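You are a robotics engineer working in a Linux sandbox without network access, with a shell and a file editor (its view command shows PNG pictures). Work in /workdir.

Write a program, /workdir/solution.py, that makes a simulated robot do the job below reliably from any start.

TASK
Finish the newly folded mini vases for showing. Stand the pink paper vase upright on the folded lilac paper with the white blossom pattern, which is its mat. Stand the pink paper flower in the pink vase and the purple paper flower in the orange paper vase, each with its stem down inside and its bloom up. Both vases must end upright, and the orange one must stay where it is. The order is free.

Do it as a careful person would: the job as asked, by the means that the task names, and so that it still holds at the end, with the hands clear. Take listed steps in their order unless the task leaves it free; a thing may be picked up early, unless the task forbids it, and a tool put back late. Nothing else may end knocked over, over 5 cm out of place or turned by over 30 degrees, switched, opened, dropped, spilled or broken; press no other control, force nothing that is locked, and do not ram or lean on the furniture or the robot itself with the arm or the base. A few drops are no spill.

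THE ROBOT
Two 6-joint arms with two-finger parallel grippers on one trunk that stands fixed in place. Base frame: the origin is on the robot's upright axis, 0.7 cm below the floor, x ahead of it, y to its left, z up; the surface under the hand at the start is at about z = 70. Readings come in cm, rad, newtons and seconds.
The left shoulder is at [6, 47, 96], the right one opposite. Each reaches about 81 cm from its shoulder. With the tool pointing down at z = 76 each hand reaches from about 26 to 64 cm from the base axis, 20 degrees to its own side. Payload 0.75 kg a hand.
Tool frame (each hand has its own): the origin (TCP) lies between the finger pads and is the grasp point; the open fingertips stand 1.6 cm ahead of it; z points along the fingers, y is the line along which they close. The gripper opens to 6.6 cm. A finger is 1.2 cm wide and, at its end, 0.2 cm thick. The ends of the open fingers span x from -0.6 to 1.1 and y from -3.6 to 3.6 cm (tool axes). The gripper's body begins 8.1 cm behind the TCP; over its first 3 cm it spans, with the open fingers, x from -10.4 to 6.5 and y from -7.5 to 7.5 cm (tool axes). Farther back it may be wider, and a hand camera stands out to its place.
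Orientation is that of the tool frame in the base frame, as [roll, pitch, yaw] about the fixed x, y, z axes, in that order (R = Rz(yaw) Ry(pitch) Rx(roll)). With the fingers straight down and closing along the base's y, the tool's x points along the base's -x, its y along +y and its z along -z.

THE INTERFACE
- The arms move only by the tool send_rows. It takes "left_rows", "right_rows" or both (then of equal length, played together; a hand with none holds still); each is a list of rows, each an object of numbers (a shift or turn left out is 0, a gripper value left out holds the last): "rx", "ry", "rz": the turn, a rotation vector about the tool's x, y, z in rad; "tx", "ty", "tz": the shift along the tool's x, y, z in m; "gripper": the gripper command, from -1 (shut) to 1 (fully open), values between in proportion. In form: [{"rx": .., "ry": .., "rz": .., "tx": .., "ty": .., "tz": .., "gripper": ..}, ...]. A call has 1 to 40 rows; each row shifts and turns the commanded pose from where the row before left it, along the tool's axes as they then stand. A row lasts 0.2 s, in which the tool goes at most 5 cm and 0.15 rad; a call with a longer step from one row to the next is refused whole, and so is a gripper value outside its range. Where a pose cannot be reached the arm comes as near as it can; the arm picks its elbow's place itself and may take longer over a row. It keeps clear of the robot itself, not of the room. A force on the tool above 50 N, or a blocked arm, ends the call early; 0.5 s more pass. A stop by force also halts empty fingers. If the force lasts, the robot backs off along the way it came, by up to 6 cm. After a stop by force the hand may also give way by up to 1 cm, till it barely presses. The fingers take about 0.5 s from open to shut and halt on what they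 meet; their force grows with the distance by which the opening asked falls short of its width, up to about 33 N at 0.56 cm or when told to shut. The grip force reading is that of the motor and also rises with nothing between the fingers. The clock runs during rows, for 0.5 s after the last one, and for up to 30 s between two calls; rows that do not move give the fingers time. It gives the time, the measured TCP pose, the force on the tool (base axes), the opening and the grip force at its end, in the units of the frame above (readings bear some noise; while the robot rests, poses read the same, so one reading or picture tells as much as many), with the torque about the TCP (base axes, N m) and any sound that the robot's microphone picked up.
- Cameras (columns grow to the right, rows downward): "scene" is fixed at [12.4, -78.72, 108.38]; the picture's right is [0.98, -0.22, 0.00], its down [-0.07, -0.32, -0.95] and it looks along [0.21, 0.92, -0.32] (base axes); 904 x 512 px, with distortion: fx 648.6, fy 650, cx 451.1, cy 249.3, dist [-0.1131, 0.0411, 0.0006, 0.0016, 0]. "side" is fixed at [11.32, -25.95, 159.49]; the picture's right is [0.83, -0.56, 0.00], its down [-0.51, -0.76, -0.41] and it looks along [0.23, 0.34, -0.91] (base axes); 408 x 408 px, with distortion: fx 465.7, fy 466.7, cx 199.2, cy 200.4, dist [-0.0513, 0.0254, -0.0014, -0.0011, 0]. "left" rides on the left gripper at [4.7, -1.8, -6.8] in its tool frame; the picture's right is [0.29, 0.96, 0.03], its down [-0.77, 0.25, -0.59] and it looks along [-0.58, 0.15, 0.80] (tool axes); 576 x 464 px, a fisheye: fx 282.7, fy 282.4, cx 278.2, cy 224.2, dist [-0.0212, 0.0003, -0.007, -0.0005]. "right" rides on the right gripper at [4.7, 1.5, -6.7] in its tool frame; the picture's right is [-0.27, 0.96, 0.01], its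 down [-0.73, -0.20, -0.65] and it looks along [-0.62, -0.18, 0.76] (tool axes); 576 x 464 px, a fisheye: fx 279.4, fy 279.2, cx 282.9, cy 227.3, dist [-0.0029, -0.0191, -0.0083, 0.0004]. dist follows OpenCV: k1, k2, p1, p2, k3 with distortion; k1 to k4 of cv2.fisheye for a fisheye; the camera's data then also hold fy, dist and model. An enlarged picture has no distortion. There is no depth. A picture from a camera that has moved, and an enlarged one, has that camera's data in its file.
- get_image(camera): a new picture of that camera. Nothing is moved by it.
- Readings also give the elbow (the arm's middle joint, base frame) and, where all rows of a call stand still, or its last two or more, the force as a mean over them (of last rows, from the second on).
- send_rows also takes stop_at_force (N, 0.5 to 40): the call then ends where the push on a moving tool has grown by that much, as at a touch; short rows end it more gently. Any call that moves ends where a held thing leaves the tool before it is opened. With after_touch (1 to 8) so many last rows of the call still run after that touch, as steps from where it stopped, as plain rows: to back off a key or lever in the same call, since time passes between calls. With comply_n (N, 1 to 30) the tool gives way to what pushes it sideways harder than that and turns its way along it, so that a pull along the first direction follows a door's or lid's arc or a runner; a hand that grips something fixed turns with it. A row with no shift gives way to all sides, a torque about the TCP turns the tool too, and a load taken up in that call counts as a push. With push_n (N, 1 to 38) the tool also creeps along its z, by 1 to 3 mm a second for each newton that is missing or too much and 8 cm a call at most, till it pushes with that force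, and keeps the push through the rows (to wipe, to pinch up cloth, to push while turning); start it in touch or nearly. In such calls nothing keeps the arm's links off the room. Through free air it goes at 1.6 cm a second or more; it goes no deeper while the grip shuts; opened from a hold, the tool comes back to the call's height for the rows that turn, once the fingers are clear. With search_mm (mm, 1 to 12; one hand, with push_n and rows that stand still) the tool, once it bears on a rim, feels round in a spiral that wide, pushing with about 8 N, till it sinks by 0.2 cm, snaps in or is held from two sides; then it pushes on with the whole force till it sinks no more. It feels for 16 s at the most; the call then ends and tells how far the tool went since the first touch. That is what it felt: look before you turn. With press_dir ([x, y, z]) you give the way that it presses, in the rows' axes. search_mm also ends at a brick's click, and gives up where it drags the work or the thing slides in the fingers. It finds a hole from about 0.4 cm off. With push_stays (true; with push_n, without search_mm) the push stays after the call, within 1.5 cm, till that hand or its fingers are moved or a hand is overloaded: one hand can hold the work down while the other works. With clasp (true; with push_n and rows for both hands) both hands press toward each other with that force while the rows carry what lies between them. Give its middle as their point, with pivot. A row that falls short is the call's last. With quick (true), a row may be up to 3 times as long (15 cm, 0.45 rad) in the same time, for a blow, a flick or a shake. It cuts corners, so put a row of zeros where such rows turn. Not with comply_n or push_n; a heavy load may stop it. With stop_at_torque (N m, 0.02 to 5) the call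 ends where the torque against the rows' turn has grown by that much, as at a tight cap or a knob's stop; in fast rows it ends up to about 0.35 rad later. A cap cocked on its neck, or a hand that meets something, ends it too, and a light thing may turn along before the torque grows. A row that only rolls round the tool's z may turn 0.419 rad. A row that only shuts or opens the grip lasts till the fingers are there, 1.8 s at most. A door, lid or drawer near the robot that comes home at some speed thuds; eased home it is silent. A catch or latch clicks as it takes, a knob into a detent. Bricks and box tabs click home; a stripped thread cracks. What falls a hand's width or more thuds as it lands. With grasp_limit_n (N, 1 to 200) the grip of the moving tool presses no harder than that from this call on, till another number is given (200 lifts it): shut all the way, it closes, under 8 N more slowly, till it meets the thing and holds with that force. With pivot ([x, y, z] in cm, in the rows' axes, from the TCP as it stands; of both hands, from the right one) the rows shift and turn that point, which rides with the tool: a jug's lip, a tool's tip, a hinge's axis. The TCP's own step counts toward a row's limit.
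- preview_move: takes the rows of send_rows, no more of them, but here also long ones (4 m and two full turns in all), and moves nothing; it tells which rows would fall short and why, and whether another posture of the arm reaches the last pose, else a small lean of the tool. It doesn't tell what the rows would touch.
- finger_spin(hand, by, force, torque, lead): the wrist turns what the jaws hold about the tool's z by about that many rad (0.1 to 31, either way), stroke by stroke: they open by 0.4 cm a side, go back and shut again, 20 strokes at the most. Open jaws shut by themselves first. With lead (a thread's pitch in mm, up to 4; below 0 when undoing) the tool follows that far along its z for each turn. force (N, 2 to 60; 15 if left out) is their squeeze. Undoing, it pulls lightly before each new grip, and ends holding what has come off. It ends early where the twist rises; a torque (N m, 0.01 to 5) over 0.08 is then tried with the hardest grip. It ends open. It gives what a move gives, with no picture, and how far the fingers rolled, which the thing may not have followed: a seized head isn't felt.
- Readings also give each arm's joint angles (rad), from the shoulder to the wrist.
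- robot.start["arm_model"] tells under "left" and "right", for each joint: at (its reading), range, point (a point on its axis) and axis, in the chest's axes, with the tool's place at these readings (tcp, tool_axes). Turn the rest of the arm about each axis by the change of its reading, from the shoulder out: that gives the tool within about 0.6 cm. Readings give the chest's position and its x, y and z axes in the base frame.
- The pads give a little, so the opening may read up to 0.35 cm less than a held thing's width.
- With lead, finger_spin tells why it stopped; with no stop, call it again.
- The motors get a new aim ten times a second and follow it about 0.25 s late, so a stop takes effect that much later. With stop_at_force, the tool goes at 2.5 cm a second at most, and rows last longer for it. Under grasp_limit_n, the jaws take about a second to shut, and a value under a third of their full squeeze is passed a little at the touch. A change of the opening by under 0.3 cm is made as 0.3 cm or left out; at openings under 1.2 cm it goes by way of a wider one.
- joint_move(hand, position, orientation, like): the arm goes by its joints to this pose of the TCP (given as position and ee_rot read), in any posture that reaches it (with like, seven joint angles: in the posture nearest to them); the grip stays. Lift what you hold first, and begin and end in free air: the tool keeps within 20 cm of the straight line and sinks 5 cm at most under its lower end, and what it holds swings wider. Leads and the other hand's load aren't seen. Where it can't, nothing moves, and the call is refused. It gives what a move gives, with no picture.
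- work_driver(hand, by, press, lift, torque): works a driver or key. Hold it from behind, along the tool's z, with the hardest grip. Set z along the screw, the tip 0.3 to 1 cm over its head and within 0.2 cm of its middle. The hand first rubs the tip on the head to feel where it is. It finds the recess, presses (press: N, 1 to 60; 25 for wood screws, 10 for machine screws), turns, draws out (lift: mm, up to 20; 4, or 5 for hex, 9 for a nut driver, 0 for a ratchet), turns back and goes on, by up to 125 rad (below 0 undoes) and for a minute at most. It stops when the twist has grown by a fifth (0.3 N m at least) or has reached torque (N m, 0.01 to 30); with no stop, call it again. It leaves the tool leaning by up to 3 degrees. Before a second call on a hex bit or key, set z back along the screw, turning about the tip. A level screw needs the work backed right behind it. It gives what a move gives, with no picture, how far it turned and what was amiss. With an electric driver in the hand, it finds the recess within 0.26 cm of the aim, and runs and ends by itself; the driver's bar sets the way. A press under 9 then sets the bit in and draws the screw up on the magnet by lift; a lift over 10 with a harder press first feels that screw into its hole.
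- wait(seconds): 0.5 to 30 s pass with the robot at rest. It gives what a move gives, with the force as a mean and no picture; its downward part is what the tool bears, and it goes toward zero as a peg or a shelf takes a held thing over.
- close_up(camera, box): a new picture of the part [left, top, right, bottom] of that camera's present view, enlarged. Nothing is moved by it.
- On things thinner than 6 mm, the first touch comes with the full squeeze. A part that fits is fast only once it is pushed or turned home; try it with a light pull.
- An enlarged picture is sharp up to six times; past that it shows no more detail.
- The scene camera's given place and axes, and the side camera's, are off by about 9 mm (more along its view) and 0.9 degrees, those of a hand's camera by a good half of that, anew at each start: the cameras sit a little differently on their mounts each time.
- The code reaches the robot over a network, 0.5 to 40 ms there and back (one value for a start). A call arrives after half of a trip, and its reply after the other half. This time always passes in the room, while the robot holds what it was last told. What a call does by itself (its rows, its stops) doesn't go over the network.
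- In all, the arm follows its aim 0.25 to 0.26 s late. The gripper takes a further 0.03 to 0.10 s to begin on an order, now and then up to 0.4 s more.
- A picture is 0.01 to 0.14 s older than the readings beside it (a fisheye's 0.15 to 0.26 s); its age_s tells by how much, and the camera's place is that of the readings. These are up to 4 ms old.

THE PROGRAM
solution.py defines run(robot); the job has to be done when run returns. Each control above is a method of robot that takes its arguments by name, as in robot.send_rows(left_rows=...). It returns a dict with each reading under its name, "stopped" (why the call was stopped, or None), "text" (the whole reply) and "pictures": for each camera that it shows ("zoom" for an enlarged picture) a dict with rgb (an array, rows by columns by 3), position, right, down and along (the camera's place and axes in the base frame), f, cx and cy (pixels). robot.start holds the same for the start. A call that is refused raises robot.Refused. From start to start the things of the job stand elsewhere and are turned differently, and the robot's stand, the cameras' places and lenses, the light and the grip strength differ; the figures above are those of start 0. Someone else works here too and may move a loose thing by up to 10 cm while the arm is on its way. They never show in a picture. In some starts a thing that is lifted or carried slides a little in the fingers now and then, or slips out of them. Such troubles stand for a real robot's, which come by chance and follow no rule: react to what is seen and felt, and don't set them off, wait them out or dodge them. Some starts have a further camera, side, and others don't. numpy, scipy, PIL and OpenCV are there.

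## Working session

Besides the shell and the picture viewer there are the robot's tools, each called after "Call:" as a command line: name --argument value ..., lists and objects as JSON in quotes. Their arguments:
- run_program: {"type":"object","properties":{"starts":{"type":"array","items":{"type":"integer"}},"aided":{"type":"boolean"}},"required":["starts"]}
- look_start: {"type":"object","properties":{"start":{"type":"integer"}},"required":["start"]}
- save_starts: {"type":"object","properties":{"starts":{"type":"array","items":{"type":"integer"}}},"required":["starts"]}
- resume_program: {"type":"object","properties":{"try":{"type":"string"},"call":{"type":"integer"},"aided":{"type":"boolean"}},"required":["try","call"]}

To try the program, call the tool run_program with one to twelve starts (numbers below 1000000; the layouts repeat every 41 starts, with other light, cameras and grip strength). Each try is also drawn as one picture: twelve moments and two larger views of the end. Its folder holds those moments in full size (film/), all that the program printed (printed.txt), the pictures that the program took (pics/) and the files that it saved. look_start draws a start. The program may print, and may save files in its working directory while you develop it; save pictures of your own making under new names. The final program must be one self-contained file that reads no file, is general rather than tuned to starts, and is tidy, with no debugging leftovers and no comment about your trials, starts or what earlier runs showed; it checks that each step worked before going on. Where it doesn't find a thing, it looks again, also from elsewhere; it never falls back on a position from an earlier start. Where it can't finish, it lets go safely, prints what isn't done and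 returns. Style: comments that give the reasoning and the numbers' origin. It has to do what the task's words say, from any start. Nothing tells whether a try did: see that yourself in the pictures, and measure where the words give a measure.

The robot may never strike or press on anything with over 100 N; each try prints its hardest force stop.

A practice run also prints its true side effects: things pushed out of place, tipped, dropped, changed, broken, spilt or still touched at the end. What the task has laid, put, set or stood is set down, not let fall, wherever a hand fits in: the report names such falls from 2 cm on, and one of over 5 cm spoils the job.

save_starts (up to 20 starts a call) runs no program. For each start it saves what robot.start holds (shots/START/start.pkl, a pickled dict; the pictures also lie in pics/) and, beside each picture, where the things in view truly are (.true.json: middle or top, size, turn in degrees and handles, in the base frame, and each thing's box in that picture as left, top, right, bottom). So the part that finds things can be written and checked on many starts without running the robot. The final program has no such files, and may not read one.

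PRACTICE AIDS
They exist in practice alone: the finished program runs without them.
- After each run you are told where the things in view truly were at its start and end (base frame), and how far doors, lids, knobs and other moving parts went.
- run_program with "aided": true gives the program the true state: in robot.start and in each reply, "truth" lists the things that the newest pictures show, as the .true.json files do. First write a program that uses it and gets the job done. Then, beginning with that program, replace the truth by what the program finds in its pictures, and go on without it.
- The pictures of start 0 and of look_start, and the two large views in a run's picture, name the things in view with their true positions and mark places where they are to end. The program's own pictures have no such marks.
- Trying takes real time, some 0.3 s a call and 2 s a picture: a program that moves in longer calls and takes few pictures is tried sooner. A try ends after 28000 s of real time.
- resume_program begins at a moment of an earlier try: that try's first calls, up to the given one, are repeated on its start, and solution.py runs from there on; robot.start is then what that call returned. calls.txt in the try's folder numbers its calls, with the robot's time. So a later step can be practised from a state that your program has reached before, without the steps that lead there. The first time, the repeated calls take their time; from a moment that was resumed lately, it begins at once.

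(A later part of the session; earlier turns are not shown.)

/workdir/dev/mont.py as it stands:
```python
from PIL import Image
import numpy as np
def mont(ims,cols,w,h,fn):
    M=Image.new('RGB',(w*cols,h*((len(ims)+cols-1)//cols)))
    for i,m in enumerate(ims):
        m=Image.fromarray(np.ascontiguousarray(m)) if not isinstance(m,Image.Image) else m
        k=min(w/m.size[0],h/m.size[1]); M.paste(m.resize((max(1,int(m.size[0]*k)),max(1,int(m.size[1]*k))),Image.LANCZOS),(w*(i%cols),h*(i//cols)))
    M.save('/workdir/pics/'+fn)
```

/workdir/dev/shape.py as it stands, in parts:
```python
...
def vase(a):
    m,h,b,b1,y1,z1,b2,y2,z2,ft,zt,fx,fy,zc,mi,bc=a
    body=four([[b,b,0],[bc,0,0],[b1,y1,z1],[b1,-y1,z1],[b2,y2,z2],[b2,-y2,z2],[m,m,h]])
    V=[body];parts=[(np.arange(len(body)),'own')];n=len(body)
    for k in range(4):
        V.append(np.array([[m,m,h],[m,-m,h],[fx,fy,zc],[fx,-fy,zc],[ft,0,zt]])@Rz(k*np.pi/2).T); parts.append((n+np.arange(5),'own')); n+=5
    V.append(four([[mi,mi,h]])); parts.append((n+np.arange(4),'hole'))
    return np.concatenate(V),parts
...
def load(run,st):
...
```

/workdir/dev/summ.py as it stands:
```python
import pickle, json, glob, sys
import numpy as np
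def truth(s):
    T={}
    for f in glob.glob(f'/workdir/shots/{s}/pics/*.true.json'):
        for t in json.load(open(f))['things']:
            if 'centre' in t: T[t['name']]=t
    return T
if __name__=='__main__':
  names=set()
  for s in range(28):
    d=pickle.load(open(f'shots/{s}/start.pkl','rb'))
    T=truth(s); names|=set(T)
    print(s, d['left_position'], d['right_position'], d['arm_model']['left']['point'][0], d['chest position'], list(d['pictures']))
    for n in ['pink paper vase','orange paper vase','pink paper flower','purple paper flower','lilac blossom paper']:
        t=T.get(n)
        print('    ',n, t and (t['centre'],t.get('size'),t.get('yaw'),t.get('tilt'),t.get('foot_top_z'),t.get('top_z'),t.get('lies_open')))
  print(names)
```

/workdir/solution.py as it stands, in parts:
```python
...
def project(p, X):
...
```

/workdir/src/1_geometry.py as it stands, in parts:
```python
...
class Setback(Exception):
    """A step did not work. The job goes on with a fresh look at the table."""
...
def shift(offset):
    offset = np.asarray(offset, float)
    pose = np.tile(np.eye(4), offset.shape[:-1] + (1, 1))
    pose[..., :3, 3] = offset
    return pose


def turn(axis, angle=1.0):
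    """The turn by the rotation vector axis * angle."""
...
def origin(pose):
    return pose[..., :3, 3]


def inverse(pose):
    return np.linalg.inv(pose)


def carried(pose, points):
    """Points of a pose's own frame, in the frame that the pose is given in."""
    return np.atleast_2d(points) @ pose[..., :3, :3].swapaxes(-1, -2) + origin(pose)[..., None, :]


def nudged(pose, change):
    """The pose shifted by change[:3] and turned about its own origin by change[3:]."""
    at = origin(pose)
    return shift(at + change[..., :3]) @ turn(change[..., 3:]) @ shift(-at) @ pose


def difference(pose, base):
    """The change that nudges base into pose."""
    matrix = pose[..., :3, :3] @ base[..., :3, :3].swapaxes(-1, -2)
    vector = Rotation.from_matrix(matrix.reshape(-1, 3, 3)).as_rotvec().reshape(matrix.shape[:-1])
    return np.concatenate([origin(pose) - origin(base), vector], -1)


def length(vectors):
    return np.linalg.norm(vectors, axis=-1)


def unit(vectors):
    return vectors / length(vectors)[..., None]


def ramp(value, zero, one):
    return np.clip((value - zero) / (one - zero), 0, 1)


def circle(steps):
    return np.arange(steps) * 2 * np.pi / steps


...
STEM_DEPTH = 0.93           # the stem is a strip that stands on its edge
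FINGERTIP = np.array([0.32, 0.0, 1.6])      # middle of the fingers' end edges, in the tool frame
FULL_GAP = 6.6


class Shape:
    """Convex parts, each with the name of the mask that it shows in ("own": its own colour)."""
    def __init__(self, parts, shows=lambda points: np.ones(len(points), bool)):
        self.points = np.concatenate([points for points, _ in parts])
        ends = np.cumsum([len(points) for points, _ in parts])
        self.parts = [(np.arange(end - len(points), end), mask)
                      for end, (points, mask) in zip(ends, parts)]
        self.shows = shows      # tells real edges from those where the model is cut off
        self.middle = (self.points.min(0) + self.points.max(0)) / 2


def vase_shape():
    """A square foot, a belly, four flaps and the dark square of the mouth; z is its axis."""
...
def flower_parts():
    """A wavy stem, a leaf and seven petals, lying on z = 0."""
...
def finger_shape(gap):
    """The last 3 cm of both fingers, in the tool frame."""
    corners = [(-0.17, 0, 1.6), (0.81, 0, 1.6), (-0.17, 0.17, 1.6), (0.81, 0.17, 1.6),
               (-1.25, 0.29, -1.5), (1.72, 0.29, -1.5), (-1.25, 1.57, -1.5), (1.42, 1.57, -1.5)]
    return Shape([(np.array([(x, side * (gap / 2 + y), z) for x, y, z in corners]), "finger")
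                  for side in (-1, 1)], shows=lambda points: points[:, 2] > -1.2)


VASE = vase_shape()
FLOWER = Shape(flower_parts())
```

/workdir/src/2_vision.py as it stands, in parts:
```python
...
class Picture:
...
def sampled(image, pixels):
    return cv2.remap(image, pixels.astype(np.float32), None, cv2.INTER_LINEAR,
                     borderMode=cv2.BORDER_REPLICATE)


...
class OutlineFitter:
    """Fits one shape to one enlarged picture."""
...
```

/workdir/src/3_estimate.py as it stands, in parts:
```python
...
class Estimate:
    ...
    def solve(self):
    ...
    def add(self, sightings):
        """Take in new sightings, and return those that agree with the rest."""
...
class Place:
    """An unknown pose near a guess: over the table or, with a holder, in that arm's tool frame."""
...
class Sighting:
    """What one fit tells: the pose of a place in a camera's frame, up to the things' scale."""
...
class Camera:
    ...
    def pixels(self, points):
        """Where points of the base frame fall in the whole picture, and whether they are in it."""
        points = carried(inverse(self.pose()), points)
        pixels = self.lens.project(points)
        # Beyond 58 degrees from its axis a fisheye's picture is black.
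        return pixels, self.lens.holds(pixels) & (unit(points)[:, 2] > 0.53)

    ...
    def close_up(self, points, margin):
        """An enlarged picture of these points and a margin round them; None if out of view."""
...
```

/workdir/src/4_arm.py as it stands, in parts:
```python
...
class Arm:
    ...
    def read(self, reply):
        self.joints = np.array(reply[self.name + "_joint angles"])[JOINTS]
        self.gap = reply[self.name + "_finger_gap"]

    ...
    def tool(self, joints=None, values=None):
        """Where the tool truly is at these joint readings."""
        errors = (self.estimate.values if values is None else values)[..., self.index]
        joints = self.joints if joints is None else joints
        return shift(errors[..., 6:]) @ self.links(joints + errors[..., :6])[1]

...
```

View /workdir/start0/pics/000_scene.png

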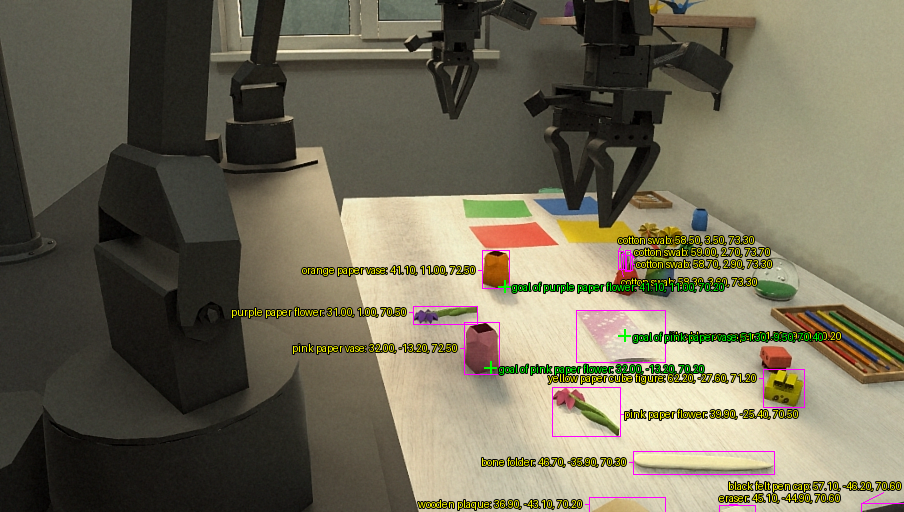

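View /workdir/start0/pics/000_side.png

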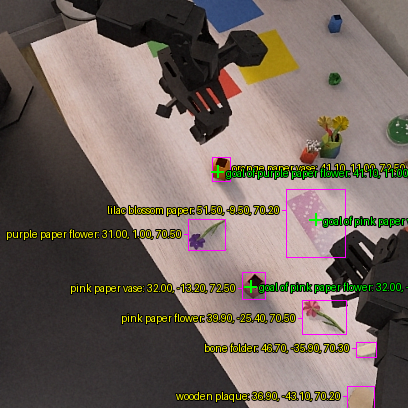

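```bash
cd /workdir && cat > dev/lay.py <<'E'
import sys; sys.path.insert(0,'/workdir/dev')
from summ import truth
import pickle, numpy as np
for s in range(41):
    T=truth(s); d=pickle.load(open(f'/workdir/shots/{s}/start.pkl','rb'))
    out=f'{s:2d} '
    for n,k in [('pink paper vase','PV'),('orange paper vase','OV'),('pink paper flower','PF'),('purple paper flower','UF'),('lilac blossom paper','M')]:
        t=T.get(n)
        out+= f"{k}({t['centre'][0]:.0f},{t['centre'][1]:.0f}" + (f",{t.get('yaw',0):.0f}d) " if 'F' in k else ') ') if t else f'{k}? '
    out+=' sc'+str(np.round(d['pictures']['scene']['position']).astype(int).tolist())
    print(out)
E
python dev/lay.py; cat solution.py | head -60; python - <<'E'
import pickle
d=pickle.load(open('/workdir/shots/0/start.pkl','rb'))
print(d.keys()); print({k:(v if k!='rgb' else v.shape) for k,v in d['pictures']['left'].items()}); print(d['arm_model']['left'])
E
```

```text
 0 PV(32,-13) OV(41,11) PF(40,-25,108d) UF(31,1,-175d) M(52,-10)  sc[12, -79, 108]
 1 PV(33,-17) OV(52,11) PF(38,-30,81d) UF(33,14,-105d) M(56,-4)  sc[14, -81, 111]
 2 PV(46,-9) OV(52,24) PF(50,-26,-10d) UF(38,4,51d) M(69,-16)  sc[-18, -49, 118]
 3 PV(51,-8) OV(54,-0) PF(57,-31,-139d) UF(48,17,-159d) M(68,-12)  sc[35, 68, 126]
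 4 PV(31,-14) OV(44,4) PF(26,-27,113d) UF(30,-3,98d) M(38,-35)  sc[54, 96, 124]
 5 PV(35,-16) OV? PF(58,-16,-173d) UF(34,12,-153d) M(53,-7)  sc[42, 68, 111]
 6 PV(31,-7) OV(55,-2) PF(46,-22,56d) UF(44,10,44d) M(65,-11)  sc[59, -77, 118]
 7 PV(30,-0) OV(35,16) PF(32,-18,-162d) UF(41,11,69d) M(54,-4)  sc[67, -62, 104]
 8 PV(44,-32) OV(45,-4) PF(56,-52,-108d) UF(36,-12,-176d) M(69,-37)  sc[12, -100, 121]
 9 PV(40,-11) OV(50,16) PF(36,-24,37d) UF(23,15,-33d) M(50,-7)  sc[43, -82, 99]
10 PV(30,-32) OV? PF(47,-44,20d) UF(34,-11,-56d) M(70,-25)  sc[-7, -81, 120]
11 PV(40,16) OV(63,44) PF(48,6,77d) UF(33,31,-48d) M(68,16)  sc[40, 102, 108]
12 PV(28,-0) OV(52,22) PF(47,-15,86d) UF(26,16,-175d) M(54,-5)  sc[46, 79, 107]
13 PV(28,3) OV(50,15) PF(34,-23,-73d) UF(50,1,179d) M(50,-20)  sc[61, 74, 98]
14 PV(40,-2) OV(47,1) PF(26,-14,34d) UF(38,21,-109d) M(55,-9)  sc[79, 54, 117]
15 PV(55,-31) OV? PF(70,-60,-60d) UF(47,-24,-79d) M(70,-44)  sc[94, 40, 123]
16 PV(42,-3) OV(53,18) PF(44,-14,-127d) UF(45,8,53d) M(68,-15)  sc[59, -73, 115]
17 PV(46,8) OV(38,19) PF(41,-17,103d) UF(31,30,174d) M(67,15)  sc[33, -76, 114]
18 PV(62,-16) OV(66,10) PF(54,-24,-32d) UF(38,13,-167d) M(70,-20)  sc[78, 64, 111]
19 PV(40,1) OV(50,14) PF(35,-19,-11d) UF(34,29,-154d) M(53,3)  sc[63, -62, 108]
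20 PV(52,-30) OV(64,7) PF(66,-33,66d) UF(35,11,17d) M(65,-17)  sc[72, 71, 110]
21 PV(38,4) OV(33,15) PF(49,-7,40d) UF(24,16,-96d) M(50,8)  sc[40, 83, 106]
22 PV(39,-1) OV(44,13) PF(30,-14,-11d) UF(28,16,161d) M(63,-16)  sc[60, 77, 118]
23 PV(46,-2) OV(60,6) PF(48,-13,-115d) UF(50,18,-155d) M(68,-16)  sc[20, -67, 122]
24 PV(54,-29) OV(69,14) PF(49,-26,68d) UF(54,-2,61d) M(68,-16)  sc[78, 64, 114]
25 PV(24,-84) OV? PF(10,-84,-104d) UF(40,-72,14d) M(31,-106)  sc[-64, -94, 110]
26 PV(54,9) OV(64,33) PF(50,-5,165d) UF(28,36,18d) M(68,13)  sc[85, -46, 121]
27 PV(30,-8) OV(50,5) PF(50,-19,14d) UF(22,4,-26d) M(50,-4)  sc[29, 71, 99]
28 PV(34,-1) OV(43,9) PF(27,-14,11d) UF(25,10,-22d) M(52,-6)  sc[52, 63, 110]
29 PV(39,-7) OV(40,13) PF(35,-18,37d) UF(28,8,177d) M(51,1)  sc[78, -47, 116]
30 PV(45,43) OV(56,55) PF(61,34,-62d) UF(43,57,173d) M(68,53)  sc[63, -39, 128]
31 PV(54,49) OV(57,61) PF(56,20,-79d) UF(39,56,178d) M(69,37)  sc[-17, 76, 124]
32 PV(35,-1) OV(53,24) PF(45,-17,-126d) UF(36,22,-53d) M(51,2)  sc[71, 67, 112]
33 PV(34,-2) OV(41,26) PF(32,-14,178d) UF(39,8,-4d) M(54,-6)  sc[12, -65, 105]
34 PV(36,11) OV(48,37) PF(50,-2,108d) UF(34,26,-39d) M(55,11)  sc[49, 86, 106]
35 PV(57,-20) OV(63,13) PF(47,-41,159d) UF(36,-11,-58d) M(69,-19)  sc[77, 59, 117]
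36 PV(27,0) OV(37,13) PF(30,-12,-119d) UF(37,3,129d) M(50,5)  sc[67, 59, 107]
37 PV(40,7) OV(36,17) PF(44,-13,159d) UF(22,4,-10d) M(55,-1)  sc[82, -44, 119]
38 PV(32,-16) OV(47,-9) PF(28,-27,75d) UF(30,2,37d) M(42,-26)  sc[59, 58, 103]
39 PV(45,-18) OV(55,8) PF(39,-42,-13d) UF(46,-7,-174d) M(69,-19)  sc[7, -77, 128]
40 PV(40,-22) OV(32,-14) PF(28,-26,4d) UF(24,-5,60d) M(32,-37)  sc[27, 58, 108]
import numpy as np, cv2, pickle, time
from scipy.spatial.transform import Rotation as Rot
def project(p, X):
    X=np.atleast_2d(np.asarray(X,float))-p['position']
    x,y,z=X@p['right'],X@p['down'],X@p['along']
    m=p.get('model'); fy=p.get('fy',p['f'])
    if m=='fisheye':
        r=np.hypot(x,y)+1e-12; th=np.arctan2(r,z); k=p['dist']
        td=th*(1+k[0]*th**2+k[1]*th**4+k[2]*th**6+k[3]*th**8)
        a,b=x/r*td,y/r*td
    else:
        a,b=x/z,y/z
        if m=='radial':
            k1,k2,p1,p2,k3=p['dist']; r2=a*a+b*b; s=1+k1*r2+k2*r2**2+k3*r2**3
            a,b=a*s+2*p1*a*b+p2*(r2+2*a*a), b*s+p1*(r2+2*b*b)+2*p2*a*b
    return np.c_[p['cx']+p['f']*a,p['cy']+fy*b]
def pose(r,h): return np.array(r[h+'_position'],float), Rot.from_euler('xyz',r[h+'_ee_rot']).as_matrix()
def rows_to(p0,R0,p1,R1,step=3.0,ang=0.12,grip=None):
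    rv=Rot.from_matrix(R0.T@R1).as_rotvec()
    n=max(1,int(np.ceil(max(np.linalg.norm(p1-p0)/step,np.linalg.norm(rv)/ang))))
    rows=[];R=R0
    for i in range(n):
        t=R.T@(p1-p0)/n/100
        row=dict(tx=t[0],ty=t[1],tz=t[2],rx=rv[0]/n,ry=rv[1]/n,rz=rv[2]/n)
        if grip is not None: row['gripper']=grip
        rows.append({k:float(v) for k,v in row.items()}); R=R@Rot.from_rotvec(rv/n).as_matrix()
    return rows
def Rz(a): c,s=np.cos(a),np.sin(a); return np.array([[c,-s,0],[s,c,0],[0,0,1.]])
def Ry(a): c,s=np.cos(a),np.sin(a); return np.array([[c,0,s],[0,1.,0],[-s,0,c]])
class Kin:
    def __init__(s,start,h):
        m=start['arm_model'][h]; k=[0,1,3,4,5,6]
        P=np.array(m['point']); s.base=P[1]+start['chest position']
        s.l1=np.linalg.norm(P[3]-P[1]); s.l2=np.linalg.norm(P[5]-P[3]); s.l3=np.linalg.norm(m['tcp']-P[5])
        s.sg=m['axis'][0][2]; s.off=np.arctan2(6,30); s.rng=np.array(m['range'])[k]
    def fk(s,q):
        A=Rz(s.sg*q[0]); e=s.base+A@Ry(q[1]+s.off)[:,2]*s.l1; B=A@Ry(q[1]+q[2]); w=e+B[:,2]*s.l2
        R=B@Rz(s.sg*q[3])@Ry(q[4])@Rz(s.sg*q[5]); return w+R[:,2]*s.l3,R
    def ik(s,p,R,flip=False):
        w=p-R[:,2]*s.l3-s.base; d=np.linalg.norm(w); c=(d*d-s.l1**2-s.l2**2)/(2*s.l1*s.l2)
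        if abs(c)>1: return None
        b=np.arccos(c); az=np.arctan2(w[1],w[0]); a=np.arctan2(np.hypot(w[0],w[1]),w[2])-np.arctan2(s.l2*np.sin(b),s.l1+s.l2*c)
        M=(Rz(az)@Ry(a+b)).T@R; f=-1 if flip else 1
        q=np.array([s.sg*az,a-s.off,b+s.off,s.sg*np.arctan2(f*M[1,2],f*M[0,2]),f*np.arccos(M[2,2]),s.sg*np.arctan2(f*M[2,1],-f*M[2,0])])
        return q if np.all(q>s.rng[:,0]+.08) and np.all(q<s.rng[:,1]-.08) else None
def jq(r,h): return np.array(r[h+'_joint angles'])[[0,1,3,4,5,6]]
def slim(r): return {k:v for k,v in r.items() if k not in('pictures','text')}
def run(robot):
    s=robot.start
    log=dict(steps=[],fing=[],body=[])
    h='right'; K=Kin(s,h); st=dict(q=jq(s,h)); st['p'],st['R']=pose(s,h)
    def go(qn,step=.14,hold=0):
        q=st['q']; m=int(np.ceil(np.abs(qn-q).sum()/step)); rows=[]
        for t in np.linspace(0,1,m+1)[1:]:
            p1,R1=K.fk(q+(qn-q)*t); rows+=rows_to(st['p'],st['R'],p1,R1,4.5,.145); st['p'],st['R']=p1,R1
        rows+=[dict(tx=0.)]*hold
        for i in range(0,len(rows),40): r=robot.send_rows(right_rows=rows[i:i+40])
        st['q']=qn; return r
    for g in (1,.4,-.2,-.6,-1,1):
        r=robot.send_rows(right_rows=[dict(gripper=g),{'tx':0.}],left_rows=[dict(gripper=g),{'tx':0.}])
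dict_keys(['stopped', 'text', 'clock', 'left_position', 'left_ee_rot', 'left_ft_force', 'left_wrist_torque', 'left_finger_gap', 'left_grip_force', 'left_joint angles', 'left_elbow', 'right_position', 'right_ee_rot', 'right_ft_force', 'right_wrist_torque', 'right_finger_gap', 'right_grip_force', 'right_joint angles', 'right_elbow', 'chest position', 'chest axes', 'pictures', 'arm_model'])
{'position': array([ 29.27,   8.12, 104.37]), 'right': array([-0.2874,  0.9575, -0.0203]), 'down': array([0.7688, 0.2432, 0.5914]), 'along': array([ 0.5712,  0.1544, -0.8061]), 'f': 282.7, 'cx': 278.2, 'cy': 224.2, 'fy': 282.4, 'dist': array([-0.0212,  0.0003, -0.007 , -0.0005]), 'model': 'fisheye', 'age_s': 0.214, 'rgb': (464, 576, 3)}
{'at': [0.9231, 0.38711, 0.0, 1.31755, -0.00035, 1.45002, 0.92223], 'range': [[-3.05433, 3.05433], [-1.81514, 1.22173], [0.0, 0.0], [0.03491, 3.10669], [-3.05433, 3.05433], [-1.8326, 2.19911], [-3.05433, 3.05433]], 'point': [[6.0, 47.0, -4.81], [6.0, 47.0, 0.0], [6.0, 47.0, 0.0], [16.16, 33.57, 25.53], [28.12, 17.76, 22.86], [34.1, 9.86, 21.52], [34.02, 9.97, 11.05]], 'axis': [[0.0, 0.0, -1.0], [0.7975, 0.6033, 0.0], [0.0, 0.0, 0.0], [0.7975, 0.6033, 0.0], [-0.5979, 0.7903, 0.1336], [0.7975, 0.6033, 0.0004], [0.0076, -0.0107, 0.9999]], 'slides': [False, False, False, False, False, False, False], 'tcp': [33.96, 10.07, 1.55], 'tool_axes': [[-1.0, 0.0, 0.0068], [0.0001, 0.9999, 0.0107], [-0.0068, 0.0107, -0.9999]]}
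```

```bash
cd /workdir && python - <<'E'
import json,glob
for f in sorted(glob.glob('shots/0/pics/*.true.json'))[:]:
    j=json.load(open(f))
    print(f,[k for k in j])
j=json.load(open('shots/0/pics/000_scene.true.json'))
for t in j['things']: print({k:v for k,v in t.items() if k!='box'})
E
cat dev/rect.py; ls runs/006_start0 runs/006_start0/*/ | head -60
```

```text
shots/0/pics/000_left.true.json ['time_s', 'things']
shots/0/pics/000_right.true.json ['time_s', 'things']
shots/0/pics/000_scene.true.json ['time_s', 'things']
shots/0/pics/000_side.true.json ['time_s', 'things']
{'name': 'pink paper vase', 'centre': [32.0, -13.2, 72.5], 'size': [4.0, 4.0, 4.8], 'yaw': 102.0, 'tilt': 0, 'foot_top_z': [70.0, 74.9]}
{'name': 'lilac blossom paper', 'centre': [51.5, -9.5, 70.2], 'corners': [[54.0, -16.8, 70.1], [55.6, -3.0, 70.1], [48.7, -2.2, 70.2], [47.1, -16.0, 70.2]], 'top_z': 70.4, 'own_corners': [[55.6, -3.0, 70.1], [54.0, -16.8, 70.1], [54.0, -16.8, 70.1], [55.6, -3.0, 70.1]], 'lies_open': 0.51}
{'name': 'purple paper flower', 'centre': [31.0, 1.0, 70.5], 'size': [9.1, 3.4, 1.0], 'yaw': -175.0, 'tilt': 0, 'foot_top_z': [70.0, 71.1]}
{'name': 'orange paper vase', 'top': [41.1, 11.0, 70.2], 'size': [1.9, 1.9], 'yaw': 36.0}
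{'name': 'pink paper flower', 'centre': [39.9, -25.4, 70.5], 'size': [9.1, 3.4, 1.0], 'yaw': 108.0, 'tilt': 0, 'foot_top_z': [70.0, 71.1]}
{'name': 'pink paper vase', 'top': [32.0, -13.2, 70.2], 'size': [1.9, 1.9], 'yaw': 102.0}
{'name': 'bone folder', 'centre': [46.7, -35.9, 70.3], 'size': [12.6, 1.9, 0.6], 'yaw': -18.0, 'tilt': 0, 'foot_top_z': [70.0, 70.6]}
{'name': 'orange paper vase', 'centre': [41.1, 11.0, 72.5], 'size': [4.0, 4.0, 4.8], 'yaw': 36.0, 'tilt': 0, 'foot_top_z': [70.0, 74.9]}
{'name': 'wooden plaque', 'centre': [36.9, -43.1, 70.2], 'size': [9.2, 5.2, 0.4], 'yaw': -69.0, 'tilt': 0, 'foot_top_z': [70.0, 70.4]}
{'name': 'eraser', 'centre': [45.1, -44.9, 70.6], 'size': [5.2, 2.0, 1.0], 'yaw': -86.0, 'tilt': 0, 'foot_top_z': [70.0, 71.1]}
{'name': 'yellow paper cube figure', 'centre': [62.2, -27.6, 71.2], 'size': [4.5, 4.6, 2.4], 'yaw': 104.0, 'tilt': 180, 'foot_top_z': [70.0, 72.4]}
{'name': 'cotton swab', 'centre': [58.3, 3.6, 73.3], 'size': [0.4, 0.4, 6.4], 'yaw': -123.0, 'tilt': 15, 'foot_top_z': [70.2, 76.4]}
{'name': 'cotton swab', 'centre': [58.5, 3.5, 73.3], 'size': [0.4, 0.4, 6.4], 'yaw': -4.0, 'tilt': 15, 'foot_top_z': [70.2, 76.5]}
{'name': 'black felt pen cap', 'centre': [57.1, -46.2, 70.6], 'size': [1.1, 1.1, 3.5], 'yaw': -91.0, 'tilt': 90, 'foot_top_z': [70.0, 71.2]}
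{'name': 'cotton swab', 'centre': [58.7, 2.9, 73.3], 'size': [0.4, 0.4, 6.4], 'yaw': -31.0, 'tilt': 14, 'foot_top_z': [70.2, 76.5]}
{'name': 'cotton swab', 'centre': [59.0, 2.7, 73.7], 'size': [0.4, 0.4, 6.4], 'yaw': -6.0, 'tilt': 12, 'foot_top_z': [70.5, 76.9]}
from base0 import *
from mont import *
from summ import truth
exec(open('kin0.py').read())
ims=[]
def rect(z,t,zz,shift=(0,0)):
    s=t['size'][0]/10; R=Rz(np.radians(t['yaw'])); o=np.array(t['centre']); o[2]=t['foot_top_z'][0]
    X,Y=np.meshgrid(np.arange(-6.5,6.5,1/60),np.arange(3,-3,-1/60))
    P=np.stack([X+shift[0],Y+shift[1],X*0+zz],-1).reshape(-1,3)*s@R.T+o
    u=project(z,P).reshape(X.shape+(2,)).astype(np.float32)
    im=cv2.remap(z['rgb'],u[...,0],u[...,1],cv2.INTER_CUBIC)
    im[::60,::4]=0; im[::4,30::60]=0
    return im
for st in (0,2):
    L=pickle.load(open(f'../runs/005_start{st}/log.pkl','rb')); T=truth(st)
    for n,c,z in L['fixed']:
        if 'flower' in n and c=='side': ims.append(rect(z,T[n],1.0))
zs=[z for v in L['views'] for n,z in v[2] if 'pink' in n]
ims.append(rect(zs[2],T['pink paper flower'],1.0)); ims.append(rect(zs[9],T['pink paper flower'],1.0))
mont(ims,2,780,360,'a.png')
ims=[]
for st in (2,9):
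    L=pickle.load(open(f'../runs/005_start{st}/log.pkl','rb'))
    ims+=[z['rgb'][:,196:708] for n,c,z in L['fixed'] if c=='scene' and 'lilac' not in n]
mont(ims,4,420,420,'b.png')
runs/006_start0:
calls.txt
film
film.png
log.pkl
pics
printed.txt
solution.py

runs/006_start0/film/:
00_0s.png
01_5s.png
02_17s.png
03_22s.png
04_28s.png
05_39s.png
06_44s.png
07_55s.png
08_60s.png
09_66s.png
10_77s.png
11_82s.png

runs/006_start0/pics/:
000_left.json
000_left.png
000_right.json
000_right.png
000_scene.json
000_scene.png
000_side.json
000_side.png
002_zoom.json
002_zoom.png
003_left.json
003_left.png
004_zoom.json
004_zoom.png
005_right.json
005_right.png
007_zoom.json
007_zoom.png
008_left.json
008_left.png
009_zoom.json
009_zoom.png
010_right.json
010_right.png
012_zoom.json
012_zoom.png
013_left.json
013_left.png
014_zoom.json
014_zoom.png
015_right.json
015_right.png
018_zoom.json
018_zoom.png
019_left.json
019_left.png
```

```bash
cd /workdir && cat > dev/mk.sh <<'E'
#!/bin/bash
# usage: mk.sh [hook files...]
cd /workdir
cat src/*.py | sed -e :a -e '/^\n*$/{$d;N;ba' -e '}' > dev/sol.py
cat dev/sol.py "$@" > solution.py
python -m py_compile solution.py && wc -l dev/sol.py
E
chmod +x dev/mk.sh; dev/mk.sh; cat > dev/mat0.py <<'E'
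import sys; sys.path.insert(0,'/workdir/dev')
from sol import *
from summ import truth
from mont import mont
import pickle
def campose(d):
    p=shift(d['position']); p[:3,:3]=np.column_stack([d['right'],d['down'],d['along']]); return p
def rect(d,c,half=12,res=.1):
    P=Picture(d); g=np.arange(-half,half,res); Xg,Yg=np.meshgrid(g,g)
    pts=np.stack([Xg+c[0],Yg+c[1],Xg*0+c[2]],-1)
    px=P.project(carried(inverse(campose(d)),pts.reshape(-1,3))).reshape(Xg.shape+(2,))
    return sampled(P.rgb,px)
ims=[]
for st in (0,2,9):
    L=pickle.load(open(f'/workdir/runs/005_start{st}/log.pkl','rb')); T=truth(st); c=T['lilac blossom paper']['centre']
    zs=[z for n,cam,z in L['fixed'] if 'lilac' in n]+[L['start']['pictures']['right']]
    for z in zs[:3]:
        r=rect(z,c); ims.append((r*200).clip(0,255).astype(np.uint8))
        m=((r[...,0]+r[...,2])/2-r[...,1])/r.mean(-1)
        ims.append(cv2.applyColorMap((ramp(m,-.03,.15)*255).astype(np.uint8),cv2.COLORMAP_TURBO)[...,::-1])
mont(ims,6,240,240,'a.png')
E
python dev/mat0.py
```

```text
701 dev/sol.py
```

View /workdir/pics/a.png

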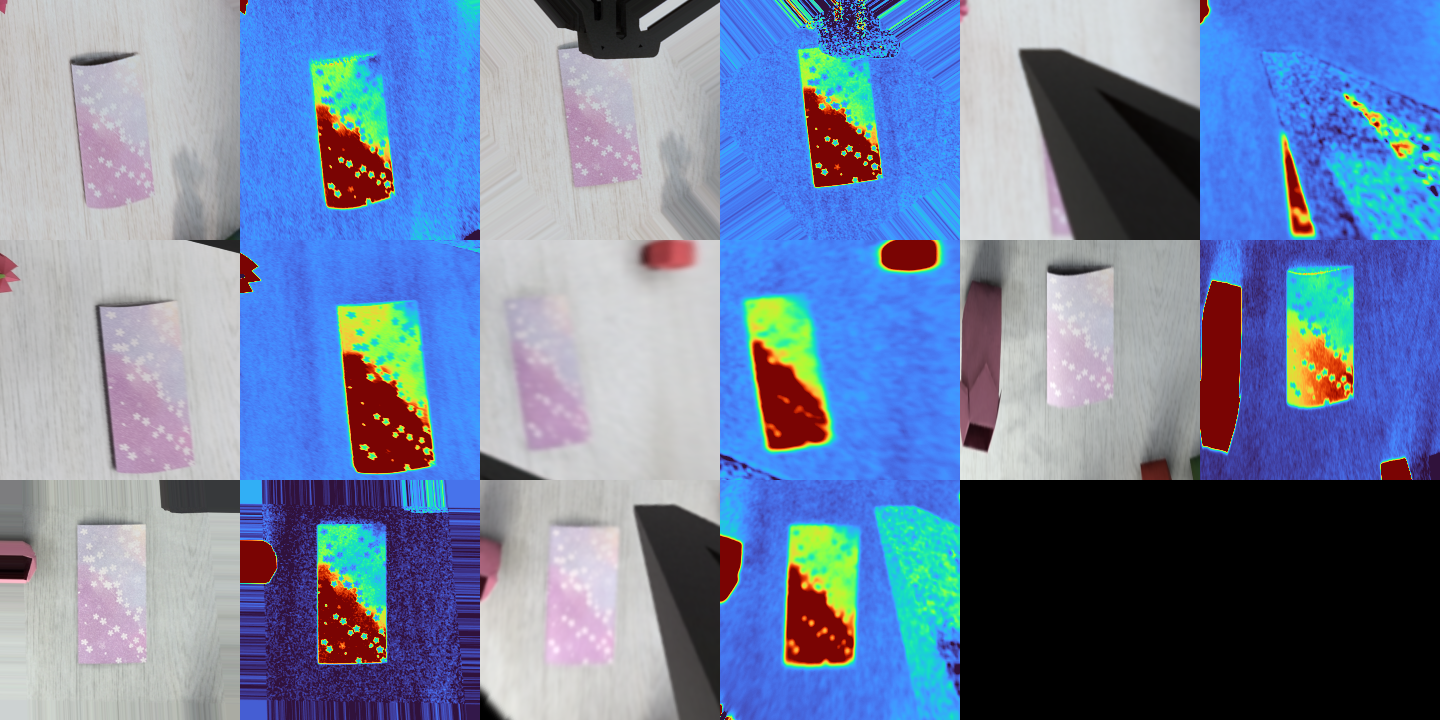

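```bash
cd /workdir && python - <<'E'
import re
p='src/1_geometry.py'; s=open(p).read()
s=s.replace('''FLOWER = Shape(flower_parts())
''','''FLOWER = Shape(flower_parts())
FLOWER_TOP = Shape([part for part in flower_parts() if part[0][:, 0].min() > -0.5],
                   shows=lambda points: points[:, 0] > 0.4)     # what stands out of a vase
''')
s=s.replace('''        self.middle = (self.points.min(0) + self.points.max(0)) / 2
''','''        self.middle = (self.points.min(0) + self.points.max(0)) / 2
        coloured = np.concatenate([points for points, mask in parts if mask != "green"])
        self.coloured_middle = (coloured.min(0) + coloured.max(0)) / 2
''')
open(p,'w').write(s)
E
cat > src/5_scene.py <<'E'
# ---------------------------------------------------------------------------------------------
# Finding the things
# ---------------------------------------------------------------------------------------------

STEM_DOWN = turn(Y, -np.pi / 2)


class Thing:
    """Something to be moved, with the place where it was last seen."""

    def __init__(self, colour):
        self.colour = colour
        self.name = f"the {colour} {type(self).__name__.lower()}"
        self.place = None
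        self.found = False      # whether the latest look or search showed it
        self.planted = False    # whether it was last seen, or let go, standing in a vase

    @property
    def holder(self):
        return self.place and self.place.holder

    def pose(self):
        return self.place.pose()

    def upright(self):
        return self.pose()[2, 2] > 0.96


class Vase(Thing):
    shape = VASE
    area = 18       # cm2 of its colour in a picture
    symmetries = turn(Z, circle(4))
    # The ways it can rest: as it should, and knocked over onto a face or an edge.
    attitudes = (turn(Z, circle(16)[:4]),
                 np.concatenate([turn(Z, circle(16)) @ turn(Y, 1.65) @ turn(Z, roll)
                                 for roll in (0, np.pi / 4)]))
    balls = np.array([(0, 0, 1.6, 2.5), (0, 0, 3.6, 2.4)])      # centres and radii that fill it


class Flower(Thing):
    shape = FLOWER
    area = 6
    symmetries = turn(Z, [0.0])
    attitudes = (turn(Z, circle(30)), turn(Z, circle(30)) @ turn(X, np.pi))     # face up, face down
    balls = np.array([(-4.4, 0, 0.5, 0.7), (-3.2, -0.1, 0.5, 0.7), (-1.9, 0, 0.5, 0.9),
                      (-0.4, 0.2, 0.5, 1.1), (1.0, 0, 0.5, 0.7), (3.1, 0, 0.5, 2.0)])


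Mat = namedtuple("Mat", "pose length")      # x runs along it; a square folded in half
MAT_HEIGHT = 0.2        # the upper sheet bulges a little


class Scene:
    """What the cameras show of the table."""

    def __init__(self, robot, estimate, arms):
        self.estimate, self.arms = estimate, arms
        riders = {arm.name: arm for arm in arms}
        self.cameras = [Camera(robot, name, estimate, riders.get(name))
                        for name in robot.start["pictures"]]
        self.things = [Vase("orange"), Vase("pink"), Flower("purple"), Flower("pink")]
        self.mat = None
        self.clutter = np.zeros((0, 3))

    def middle(self):
        """The middle of the work: of the things seen, or else where the fixed cameras look."""
        spots = [origin(thing.pose()) for thing in self.things if thing.place]
        return np.mean(spots or [self.on_table(camera, Z) for camera in self.cameras
                                 if not camera.arm], 0)

    def on_table(self, camera, ray, height=0.0):
        """Where a ray of a camera comes down to this height over the table."""
        pose = camera.pose()
        ray = pose[:3, :3] @ ray
        return origin(pose) + ray * (self.estimate.table + height - pose[2, 3]) / min(ray[2], -0.01)

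    def points(self, thing, own=None):
        own = thing.shape.points if own is None else np.asarray(own)
        return carried(thing.pose(), own * self.estimate.scale)

    def inside_mat(self, points):
        """How far points lie inside the mat's edge; negative outside."""
        own = np.abs(carried(inverse(self.mat.pose), points)[..., :2])
        return (self.mat.length / np.array([2, 4]) - own).min(-1)

    def overview(self):
        return {camera: camera.picture() for camera in self.cameras}

    # Vases and flowers

    def fit(self, camera, thing, guesses, slack, picture):
        shape = FLOWER_TOP if thing.planted else thing.shape
        fitter = OutlineFitter(picture, shape, thing.colour, self.estimate.scale)
        return fitter.best(inverse(camera.pose()) @ guesses, slack)

    def look(self, thing):
        """Measure a thing anew near its last place, with every camera. False if it isn't there."""
        pose = thing.pose()
        guesses = pose[None]
        if thing.holder:        # it may have swung about the line between the fingertips
            grip = thing.holder.tool() @ shift(FINGERTIP)
            guesses = grip @ turn(Y, np.linspace(-0.6, 0.6, 9)) @ inverse(grip) @ pose
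        elif thing.planted:     # it settles against the rim, leaning and turned any way
            bloom = pose @ shift(thing.shape.coloured_middle * self.estimate.scale)
            leans = turn([(0, 0, 0), Y, -Y, Z, -Z], 0.25)[:, None] @ turn(X, circle(12))
            guesses = bloom @ leans.reshape(-1, 4, 4) @ inverse(bloom) @ pose
        fits = {}
        for camera in self.cameras:
            picture = camera.close_up(self.points(thing), 3.0)
            fit = picture and self.fit(camera, thing, guesses, 2.5, picture)
            if fit and fit.seen > 0.3 and fit.match > 0.6:
                fits[camera] = fit
        return self.note(thing, fits)

    def search(self, thing, pictures):
        """Look for a thing wherever a picture shows a patch of its colour. False if in vain."""
        thing.planted = False
        if thing.holder:
            thing.place = None
        fits = {}
        for camera, whole in pictures.items():
            for spot in self.patches(thing, camera, whole)[:3]:
                fit = self.examine(thing, camera, spot)
                # More must show than in a look, as other things have the same colours.
                if fit and fit.seen > 0.55 and fit.match > 0.65:
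                    fits[camera] = fit
                    break
        return self.note(thing, fits)

    def patches(self, thing, camera, picture):
        """Spots within reach that show the thing's colour, the likeliest size first."""
        mask = cv2.morphologyEx(picture.mask(thing.colour), cv2.MORPH_CLOSE, np.ones((3, 3)))
        _, _, stats, centres = cv2.connectedComponentsWithStats((mask > 0.5).astype(np.uint8))
        ranked = []
        for pixels, centre in zip(stats[1:, cv2.CC_STAT_AREA], centres[1:]):
            spot = self.on_table(camera, picture.ray(centre), thing.shape.coloured_middle[2])
            area = pixels * (length(spot - origin(camera.pose())) / picture.focal[0]) ** 2
            oddness = abs(np.log(area / thing.area / self.estimate.scale ** 2))
            if oddness < 1.7 and min(length(spot - arm.shoulder) for arm in self.arms) < 110:
                ranked.append((oddness + length(spot - self.middle()) / 50, spot))
        return [spot for _, spot in sorted(ranked, key=lambda pair: pair[0])]

    def examine(self, thing, camera, spot):
        """The best fit of a thing, in any attitude, to a close-up of one spot."""
        picture = camera.close_up(spot[None], 1.1 * np.ptp(thing.shape.points, axis=0).max())
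        if not picture:
            return None
        # Until things have been seen, the table's height and so their distance is vague.
        known = any(other.place for other in self.things)
        factors = np.array([0.93, 1.07] if known else [0.75, 0.87, 1, 1.15, 1.33])
        eye = origin(camera.pose())
        spots = shift(eye + (spot - eye) * factors[:, None])[:, None]
        back = shift(-thing.shape.coloured_middle * self.estimate.scale)
        fits = [self.fit(camera, thing, (spots @ attitudes @ back).reshape(-1, 4, 4), 2.5, picture)
                for attitudes in thing.attitudes]
        return max((fit for fit in fits if fit), key=lambda fit: fit.seen, default=None)

    def note(self, thing, fits):
        """Give a thing a new place from the fits of one moment."""
        thing.found = False
        if fits:
            clearest = max(fits, key=lambda camera: fits[camera].seen)
            pose = clearest.pose() @ fits[clearest].pose
            place = self.new_place(thing, pose)
            sightings = []
            for camera, fit in fits.items():
                twins = fit.pose @ thing.symmetries
                apart = length(difference(camera.pose() @ twins, pose)[:, 3:])
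                if apart.min() < 0.5:
                    fit = fit._replace(pose=twins[apart.argmin()])
                    sightings.append(Sighting(camera, place, fit, self.estimate.scale))
            if self.estimate.add(sightings):
                thing.place, thing.found = place, True
        return thing.found

    def new_place(self, thing, pose):
        if thing.holder or pose[2, 2] < 0.96:
            return Place(self.estimate, pose, [3, 3, 3, 0.5, 0.5, 0.5], thing.holder)
        # What rests the right way up stands level on the table, or nearly level on the mat.
        on_mat = self.mat and self.inside_mat(carried(pose, thing.shape.points)).max() > 0
        height, play = (MAT_HEIGHT, 0.15) if on_mat else (0.0, 0.04)
        level = (shift((*pose[:2, 3], self.estimate.table + height))
                 @ turn(Z, np.arctan2(pose[1, 0], pose[0, 0])))
        return Place(self.estimate, level, [30, 30, play, play / 4, play / 4, 1])

    def sight_fingers(self, arm):
        """Tie a hand's camera to its fingers, which show against the bright table."""
        camera = next(camera for camera in self.cameras if camera.arm is arm)
        shape = finger_shape(arm.gap)
        picture = camera.close_up(carried(arm.tool(), shape.points), 1.0)
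        guess = inverse(camera.pose()) @ arm.tool()
        fit = picture and OutlineFitter(picture, shape, None, 1.0).best(
            shift(np.outer([-1, 0, 1], Z)) @ guess, 0.8)
        if fit and fit.seen > 0.5:
            place = Place(self.estimate, arm.tool(), [0.01] * 3 + [0.002] * 3, arm)
            self.estimate.add([Sighting(camera, place, fit)])

    # The mat and whatever else is on the table

    def grid(self, middle, half, step, height):
        offsets = np.arange(-half, half + step / 2, step)
        x, y = np.meshgrid(middle[0] + offsets, middle[1] + offsets)
        return np.dstack([x, y, np.full_like(x, self.estimate.table + height)])

    def lilac_map(self, pictures, grid):
        """How lilac the table is at each grid point (0 to 1), and whether any camera sees it."""
        total, weight = np.zeros((2, *grid.shape[:2]), np.float32)
        for camera, picture in pictures.items():
            pixels, inside = camera.pixels(grid)
            red, green, blue = cv2.split(picture.rgb)
            tinge = sampled((red + blue - 2 * green) / (red + blue + 0.01), pixels)
            pale = ((picture.value > 0.4) & (picture.saturation < 0.27)
                    & (picture.mask("pink") < 0.2)).astype(np.float32)
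            plain = inside & (sampled(cv2.erode(pale, np.ones((5, 5))), pixels) > 0.5)
            if plain.any():
                # The print fades from a tinge of 0.15 to 0.05 over the table's own.
                total += plain * ramp(tinge - np.percentile(tinge[plain], 40), 0, 0.07)
                weight += plain
        return total / np.maximum(weight, 1), weight > 0

    def find_mat(self, pictures):
        """Find the most lilac patch, then the 2:1 rectangle that best outlines it."""
        grid = self.grid(self.middle(), 50, 0.5, MAT_HEIGHT)
        lilac, _ = self.lilac_map(pictures, grid)
        standing_out = cv2.blur(lilac, (11, 11)) - cv2.blur(lilac, (51, 51))
        grid = self.grid(grid.reshape(-1, 3)[standing_out.argmax()], 18, 0.25, MAT_HEIGHT)
        lilac, seen = self.lilac_map(pictures, grid)
        votes = (seen * (lilac - 0.35)).astype(np.float32)
        offsets = self.grid((0, 0), 12, 0.25, 0)
        best = 0
        for side, angle in itertools.product(np.arange(12, 20.5, 0.7), circle(120)[:60]):
            own = np.abs(offsets @ turn(Z, angle)[:3, :2])
            area = ramp((side / np.array([2, 4]) - own).min(-1), -0.125, 0.125)
            scores = cv2.filter2D(votes, -1, area.astype(np.float32), borderType=cv2.BORDER_CONSTANT)
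            # Over a third of it must be seen lilac.
            if scores.max() > max(best, 0.22 * area.sum()):
                best = scores.max()
                self.mat = Mat(shift(grid.reshape(-1, 3)[scores.argmax()]) @ turn(Z, angle), side)
        return best > 0

    def map_clutter(self, pictures):
        """Points over the table that every camera shows in one colour: something stands there."""
        grid = np.concatenate([self.grid(self.middle(), 45, 1.0, height) for height in range(2, 15)])
        witnesses, free, hues = 0, False, 0
        for camera, picture in pictures.items():
            pixels, inside = camera.pixels(grid)
            coloured = (picture.saturation > 0.38) & (picture.value > 0.08)
            hue = np.dstack([np.cos(np.radians(picture.hue)), np.sin(np.radians(picture.hue))])
            # Blurring keeps thin things from being lost between cameras that are a little off.
            hue = sampled(cv2.blur(hue * coloured[..., None], (5, 5)), pixels)
            shows = inside & (length(hue) > 0.05)
            free = free | inside & ~shows & (sampled(picture.value, pixels) > 0.4)
            witnesses = witnesses + shows
            hues = hues + unit(hue + 1e-9) * shows[..., None]
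        points = grid[~free & (witnesses > 1) & (length(hues) > 0.93 * witnesses)]
        for thing in self.things:
            if thing.place and len(points):
                points = points[cKDTree(self.points(thing)).query(points)[0] > 2.5]
        # Pale things, such as the swabs in a vase, may stand out of whatever is tall.
        tall = points[points[:, 2] > self.estimate.table + 3.5]
        self.clutter = np.concatenate([points, tall + 3.5 * Z])


E
python - <<'E'
p='/workdir/src/3_estimate.py'; s=open(p).read()
s=s.replace("(unit(points)[:, 2] > 0.53)","(unit(points)[..., 2] > 0.53)")
open(p,'w').write(s)
E
cat > src/6_plan.py <<'E'
# ---------------------------------------------------------------------------------------------
# Choosing grips, goals and routes
# ---------------------------------------------------------------------------------------------

STANDOFF = 7.0      # a hand stops this far from a thing to look: past its top, with 3 cm to spare
BEAM = np.array([(-25, -62, 77), (17, 62, 83.5)])       # corners of the beam that bears the arms

# grip: the tool's pose in the thing's frame; goal: the thing's pose at the end, or None if this
# move takes it to its final place.
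Move = namedtuple("Move", "cost arm grip goal")


def backed_off(tool, distance=STANDOFF):
    """The tool drawn back half way between its own axis and straight up."""
    return shift(distance * unit(Z - tool[..., :3, 2])) @ tool


def shortfall(value, enough):
    """The cost of having less than enough: 0 if there is enough, 1 if there is nothing."""
    return np.maximum(1 - value / enough, 0) ** 2


class Planner:
    """Costs of hand poses for one arm, given where everything else now stands."""

    def __init__(self, scene, arm, ignored=()):
        self.scene, self.arm = scene, arm
        scale = scene.estimate.scale
        other = next(other for other in scene.arms if other is not arm)
        centres, radii = other.balls(other.joints, other.gap)
        # The other arm may not be calibrated yet, and a fixed camera has a stand.
        self.balls = [*zip(centres[::2], radii[::2] + 3)]
        self.balls += [(origin(camera.pose()), 10) for camera in scene.cameras if not camera.arm]
        for thing in scene.things:
            if thing.place and not thing.holder and thing not in ignored:
                self.balls += zip(scene.points(thing, thing.balls[:, :3]), thing.balls[:, 3] * scale)
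        self.clutter = cKDTree(scene.clutter)

    def crowding(self, centres, radii):
        """The cost of balls being near known things, the beam or clutter."""
        gaps = length(centres - centres.clip(*BEAM))
        for centre, radius in self.balls:
            gaps = np.minimum(gaps, length(centres - centre) - radius)
        gap = (gaps - radii).min(-1)
        # The clutter is mapped on the large side, so it is shunned but not forbidden.
        loose_gap = (self.clutter.query(centres, distance_upper_bound=8)[0] - radii).min(-1)
        return 6 * shortfall(gap, 2.5) + 100 * (gap < 0) + 3 * shortfall(loose_gap, 2.5)

    def strain(self, joints, gap):
        """The cost of postures; 100 or more where the arm can't or mustn't take them."""
        leeway = self.arm.leeway(joints)
        cost = 2 * shortfall(leeway.clip(0), 0.4) + 1000.0 * (leeway < 0)
        able = leeway >= 0
        if able.any():
            centres, radii = self.arm.balls(joints[able], gap)
            # The fingertips' four balls are left out: they are meant to come down to the table.
            height = (centres[..., 2] - radii)[:, 4:].min(-1) - self.scene.estimate.table
            cost[able] += self.crowding(centres, radii) + 6 * shortfall(height, 2.5) + 100 * (height < 0.3)
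        return cost

    def cost(self, tools, gap, rise=0.0):
        """The cost of working at these tool poses, coming from the standoff or from above."""
        stops = [tools, backed_off(tools)] + ([shift(rise * Z) @ tools] if rise else [])
        joints = self.arm.solve(np.array(stops))
        flips = np.abs(joints - joints[0]).max((0, -1)) > 1.0
        # A margin for the corrections that the next look will bring.
        tight = self.arm.leeway(joints).min(0) < 0.08
        return self.strain(joints, gap).max(0) + 100 * flips + 8 * tight

    def route(self, goal, load=None):
        """The cheapest of several ways to a pose: straight or joint by joint, low or high."""
        arm, scale = self.arm, self.scene.estimate.scale
        start, end = arm.tool(), arm.solve(goal)
        times = np.linspace(0, 1, 41)[1:, None]
        arch = np.sin(np.pi / 2 * np.minimum(ramp(times, 0, 0.25), ramp(times, 1, 0.75)))
        shares = (1 - np.cos(np.pi * ramp(times, 0.05, 0.95))) / 2
        straight = nudged(start, difference(goal, start) * shares)
        paths, costs = [], []
        for lift in (0, 3, 6, 10, 15, 22):
            swung = arm.joints + (end - arm.joints) * shares
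            swung[:, 1:2] -= arch * lift / 50       # the shoulder lifts the hand at some 50 cm
            paths += [arm.solve(shift(arch * lift * Z) @ straight), swung]
        for path in paths:
            tools = arm.tool(path)
            cost = self.strain(path, arm.gap)
            if load:
                centres = carried(tools @ inverse(start) @ load.pose(), load.balls[:, :3] * scale)
                radii = load.balls[:, 3] * scale
                height = (centres[..., 2] - radii).min(-1) - self.scene.estimate.table
                # Clear of the table, but no higher than need be, in case it slips.
                cost += self.crowding(centres, radii + 0.5) + 6 * shortfall(height, 1.5) + height / 20
            steps = np.abs(np.diff([arm.joints, *path], axis=0)).max(1)
            way = length(np.diff(origin(tools), axis=0)).sum()
            costs.append(cost.max() + cost.mean() + way / 100 + steps.sum() / 5 + 1000 * (steps.max() > 0.4))
        if min(costs) >= 100:
            raise Setback(f"no clear way for the {arm.name} arm")
        return paths[np.argmin(costs)]


def opening(thing, scale):
    """How far the fingers open to take a thing: for a flower, past its leaf and lowest petals."""
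    return FULL_GAP if isinstance(thing, Vase) else 3.2 * scale


def grips(thing, scale):
    """Tool poses in the thing's frame that take it as it now lies, and what each one costs."""
    down = turn(Y, np.pi) @ shift(-FINGERTIP)
    sides = turn(Z, circle(2))
    if isinstance(thing, Vase):
        # Half way up, across two faces or else two edges; from above, or leaning to reach farther.
        rounds, leans = np.meshgrid(np.arange(8), np.radians(np.arange(-70, 71, 10)))
        poses = shift(2.7 * scale * Z) @ turn(Z, rounds * np.pi / 4) @ turn(Y, leans) @ down
        costs = 1.5 * (rounds % 2) + 0.8 * leans ** 2
    else:
        # The bare stem between leaf and bloom is just longer than a fingertip is wide. The tip's
        # lower corner stays 0.25 cm over the table, whichever face of the flower is up.
        leans, _ = np.meshgrid(np.radians([-40, -25, 0, 17, 22, 28, 35]), range(2))
        face = np.eye(4) if thing.pose()[2, 2] > 0 else shift(STEM_DEPTH * scale * Z) @ turn(X, np.pi)
        along = 0.66 * scale - 0.55 * np.sin(leans)
        height = 0.25 + TIP_WIDTH / 2 * np.abs(np.sin(leans))
        tips = np.dstack([along, np.full_like(along, -0.22 * scale), height])
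        poses = face @ shift(tips) @ turn(Y, leans) @ sides[:, None] @ down
        # With its camera on the stem's side, the hand later sees the stem go into the vase.
        costs = 4 * np.maximum(np.abs(leans) - 0.4, 0) ** 2 + np.array([[0], [0.6]])
    poses, costs = poses.reshape(-1, 4, 4), costs.ravel()
    level = np.abs((thing.pose() @ poses)[:, 2, 1]) < 0.4       # the fingers close sideways
    return poses[level], costs[level]


E
python - <<'E'
p='/workdir/src/1_geometry.py'; s=open(p).read()
s=s.replace("FULL_GAP = 6.6\n","TIP_WIDTH = 0.98\nFULL_GAP = 6.6\n")
open(p,'w').write(s)
E
```

```text
(no output)
```

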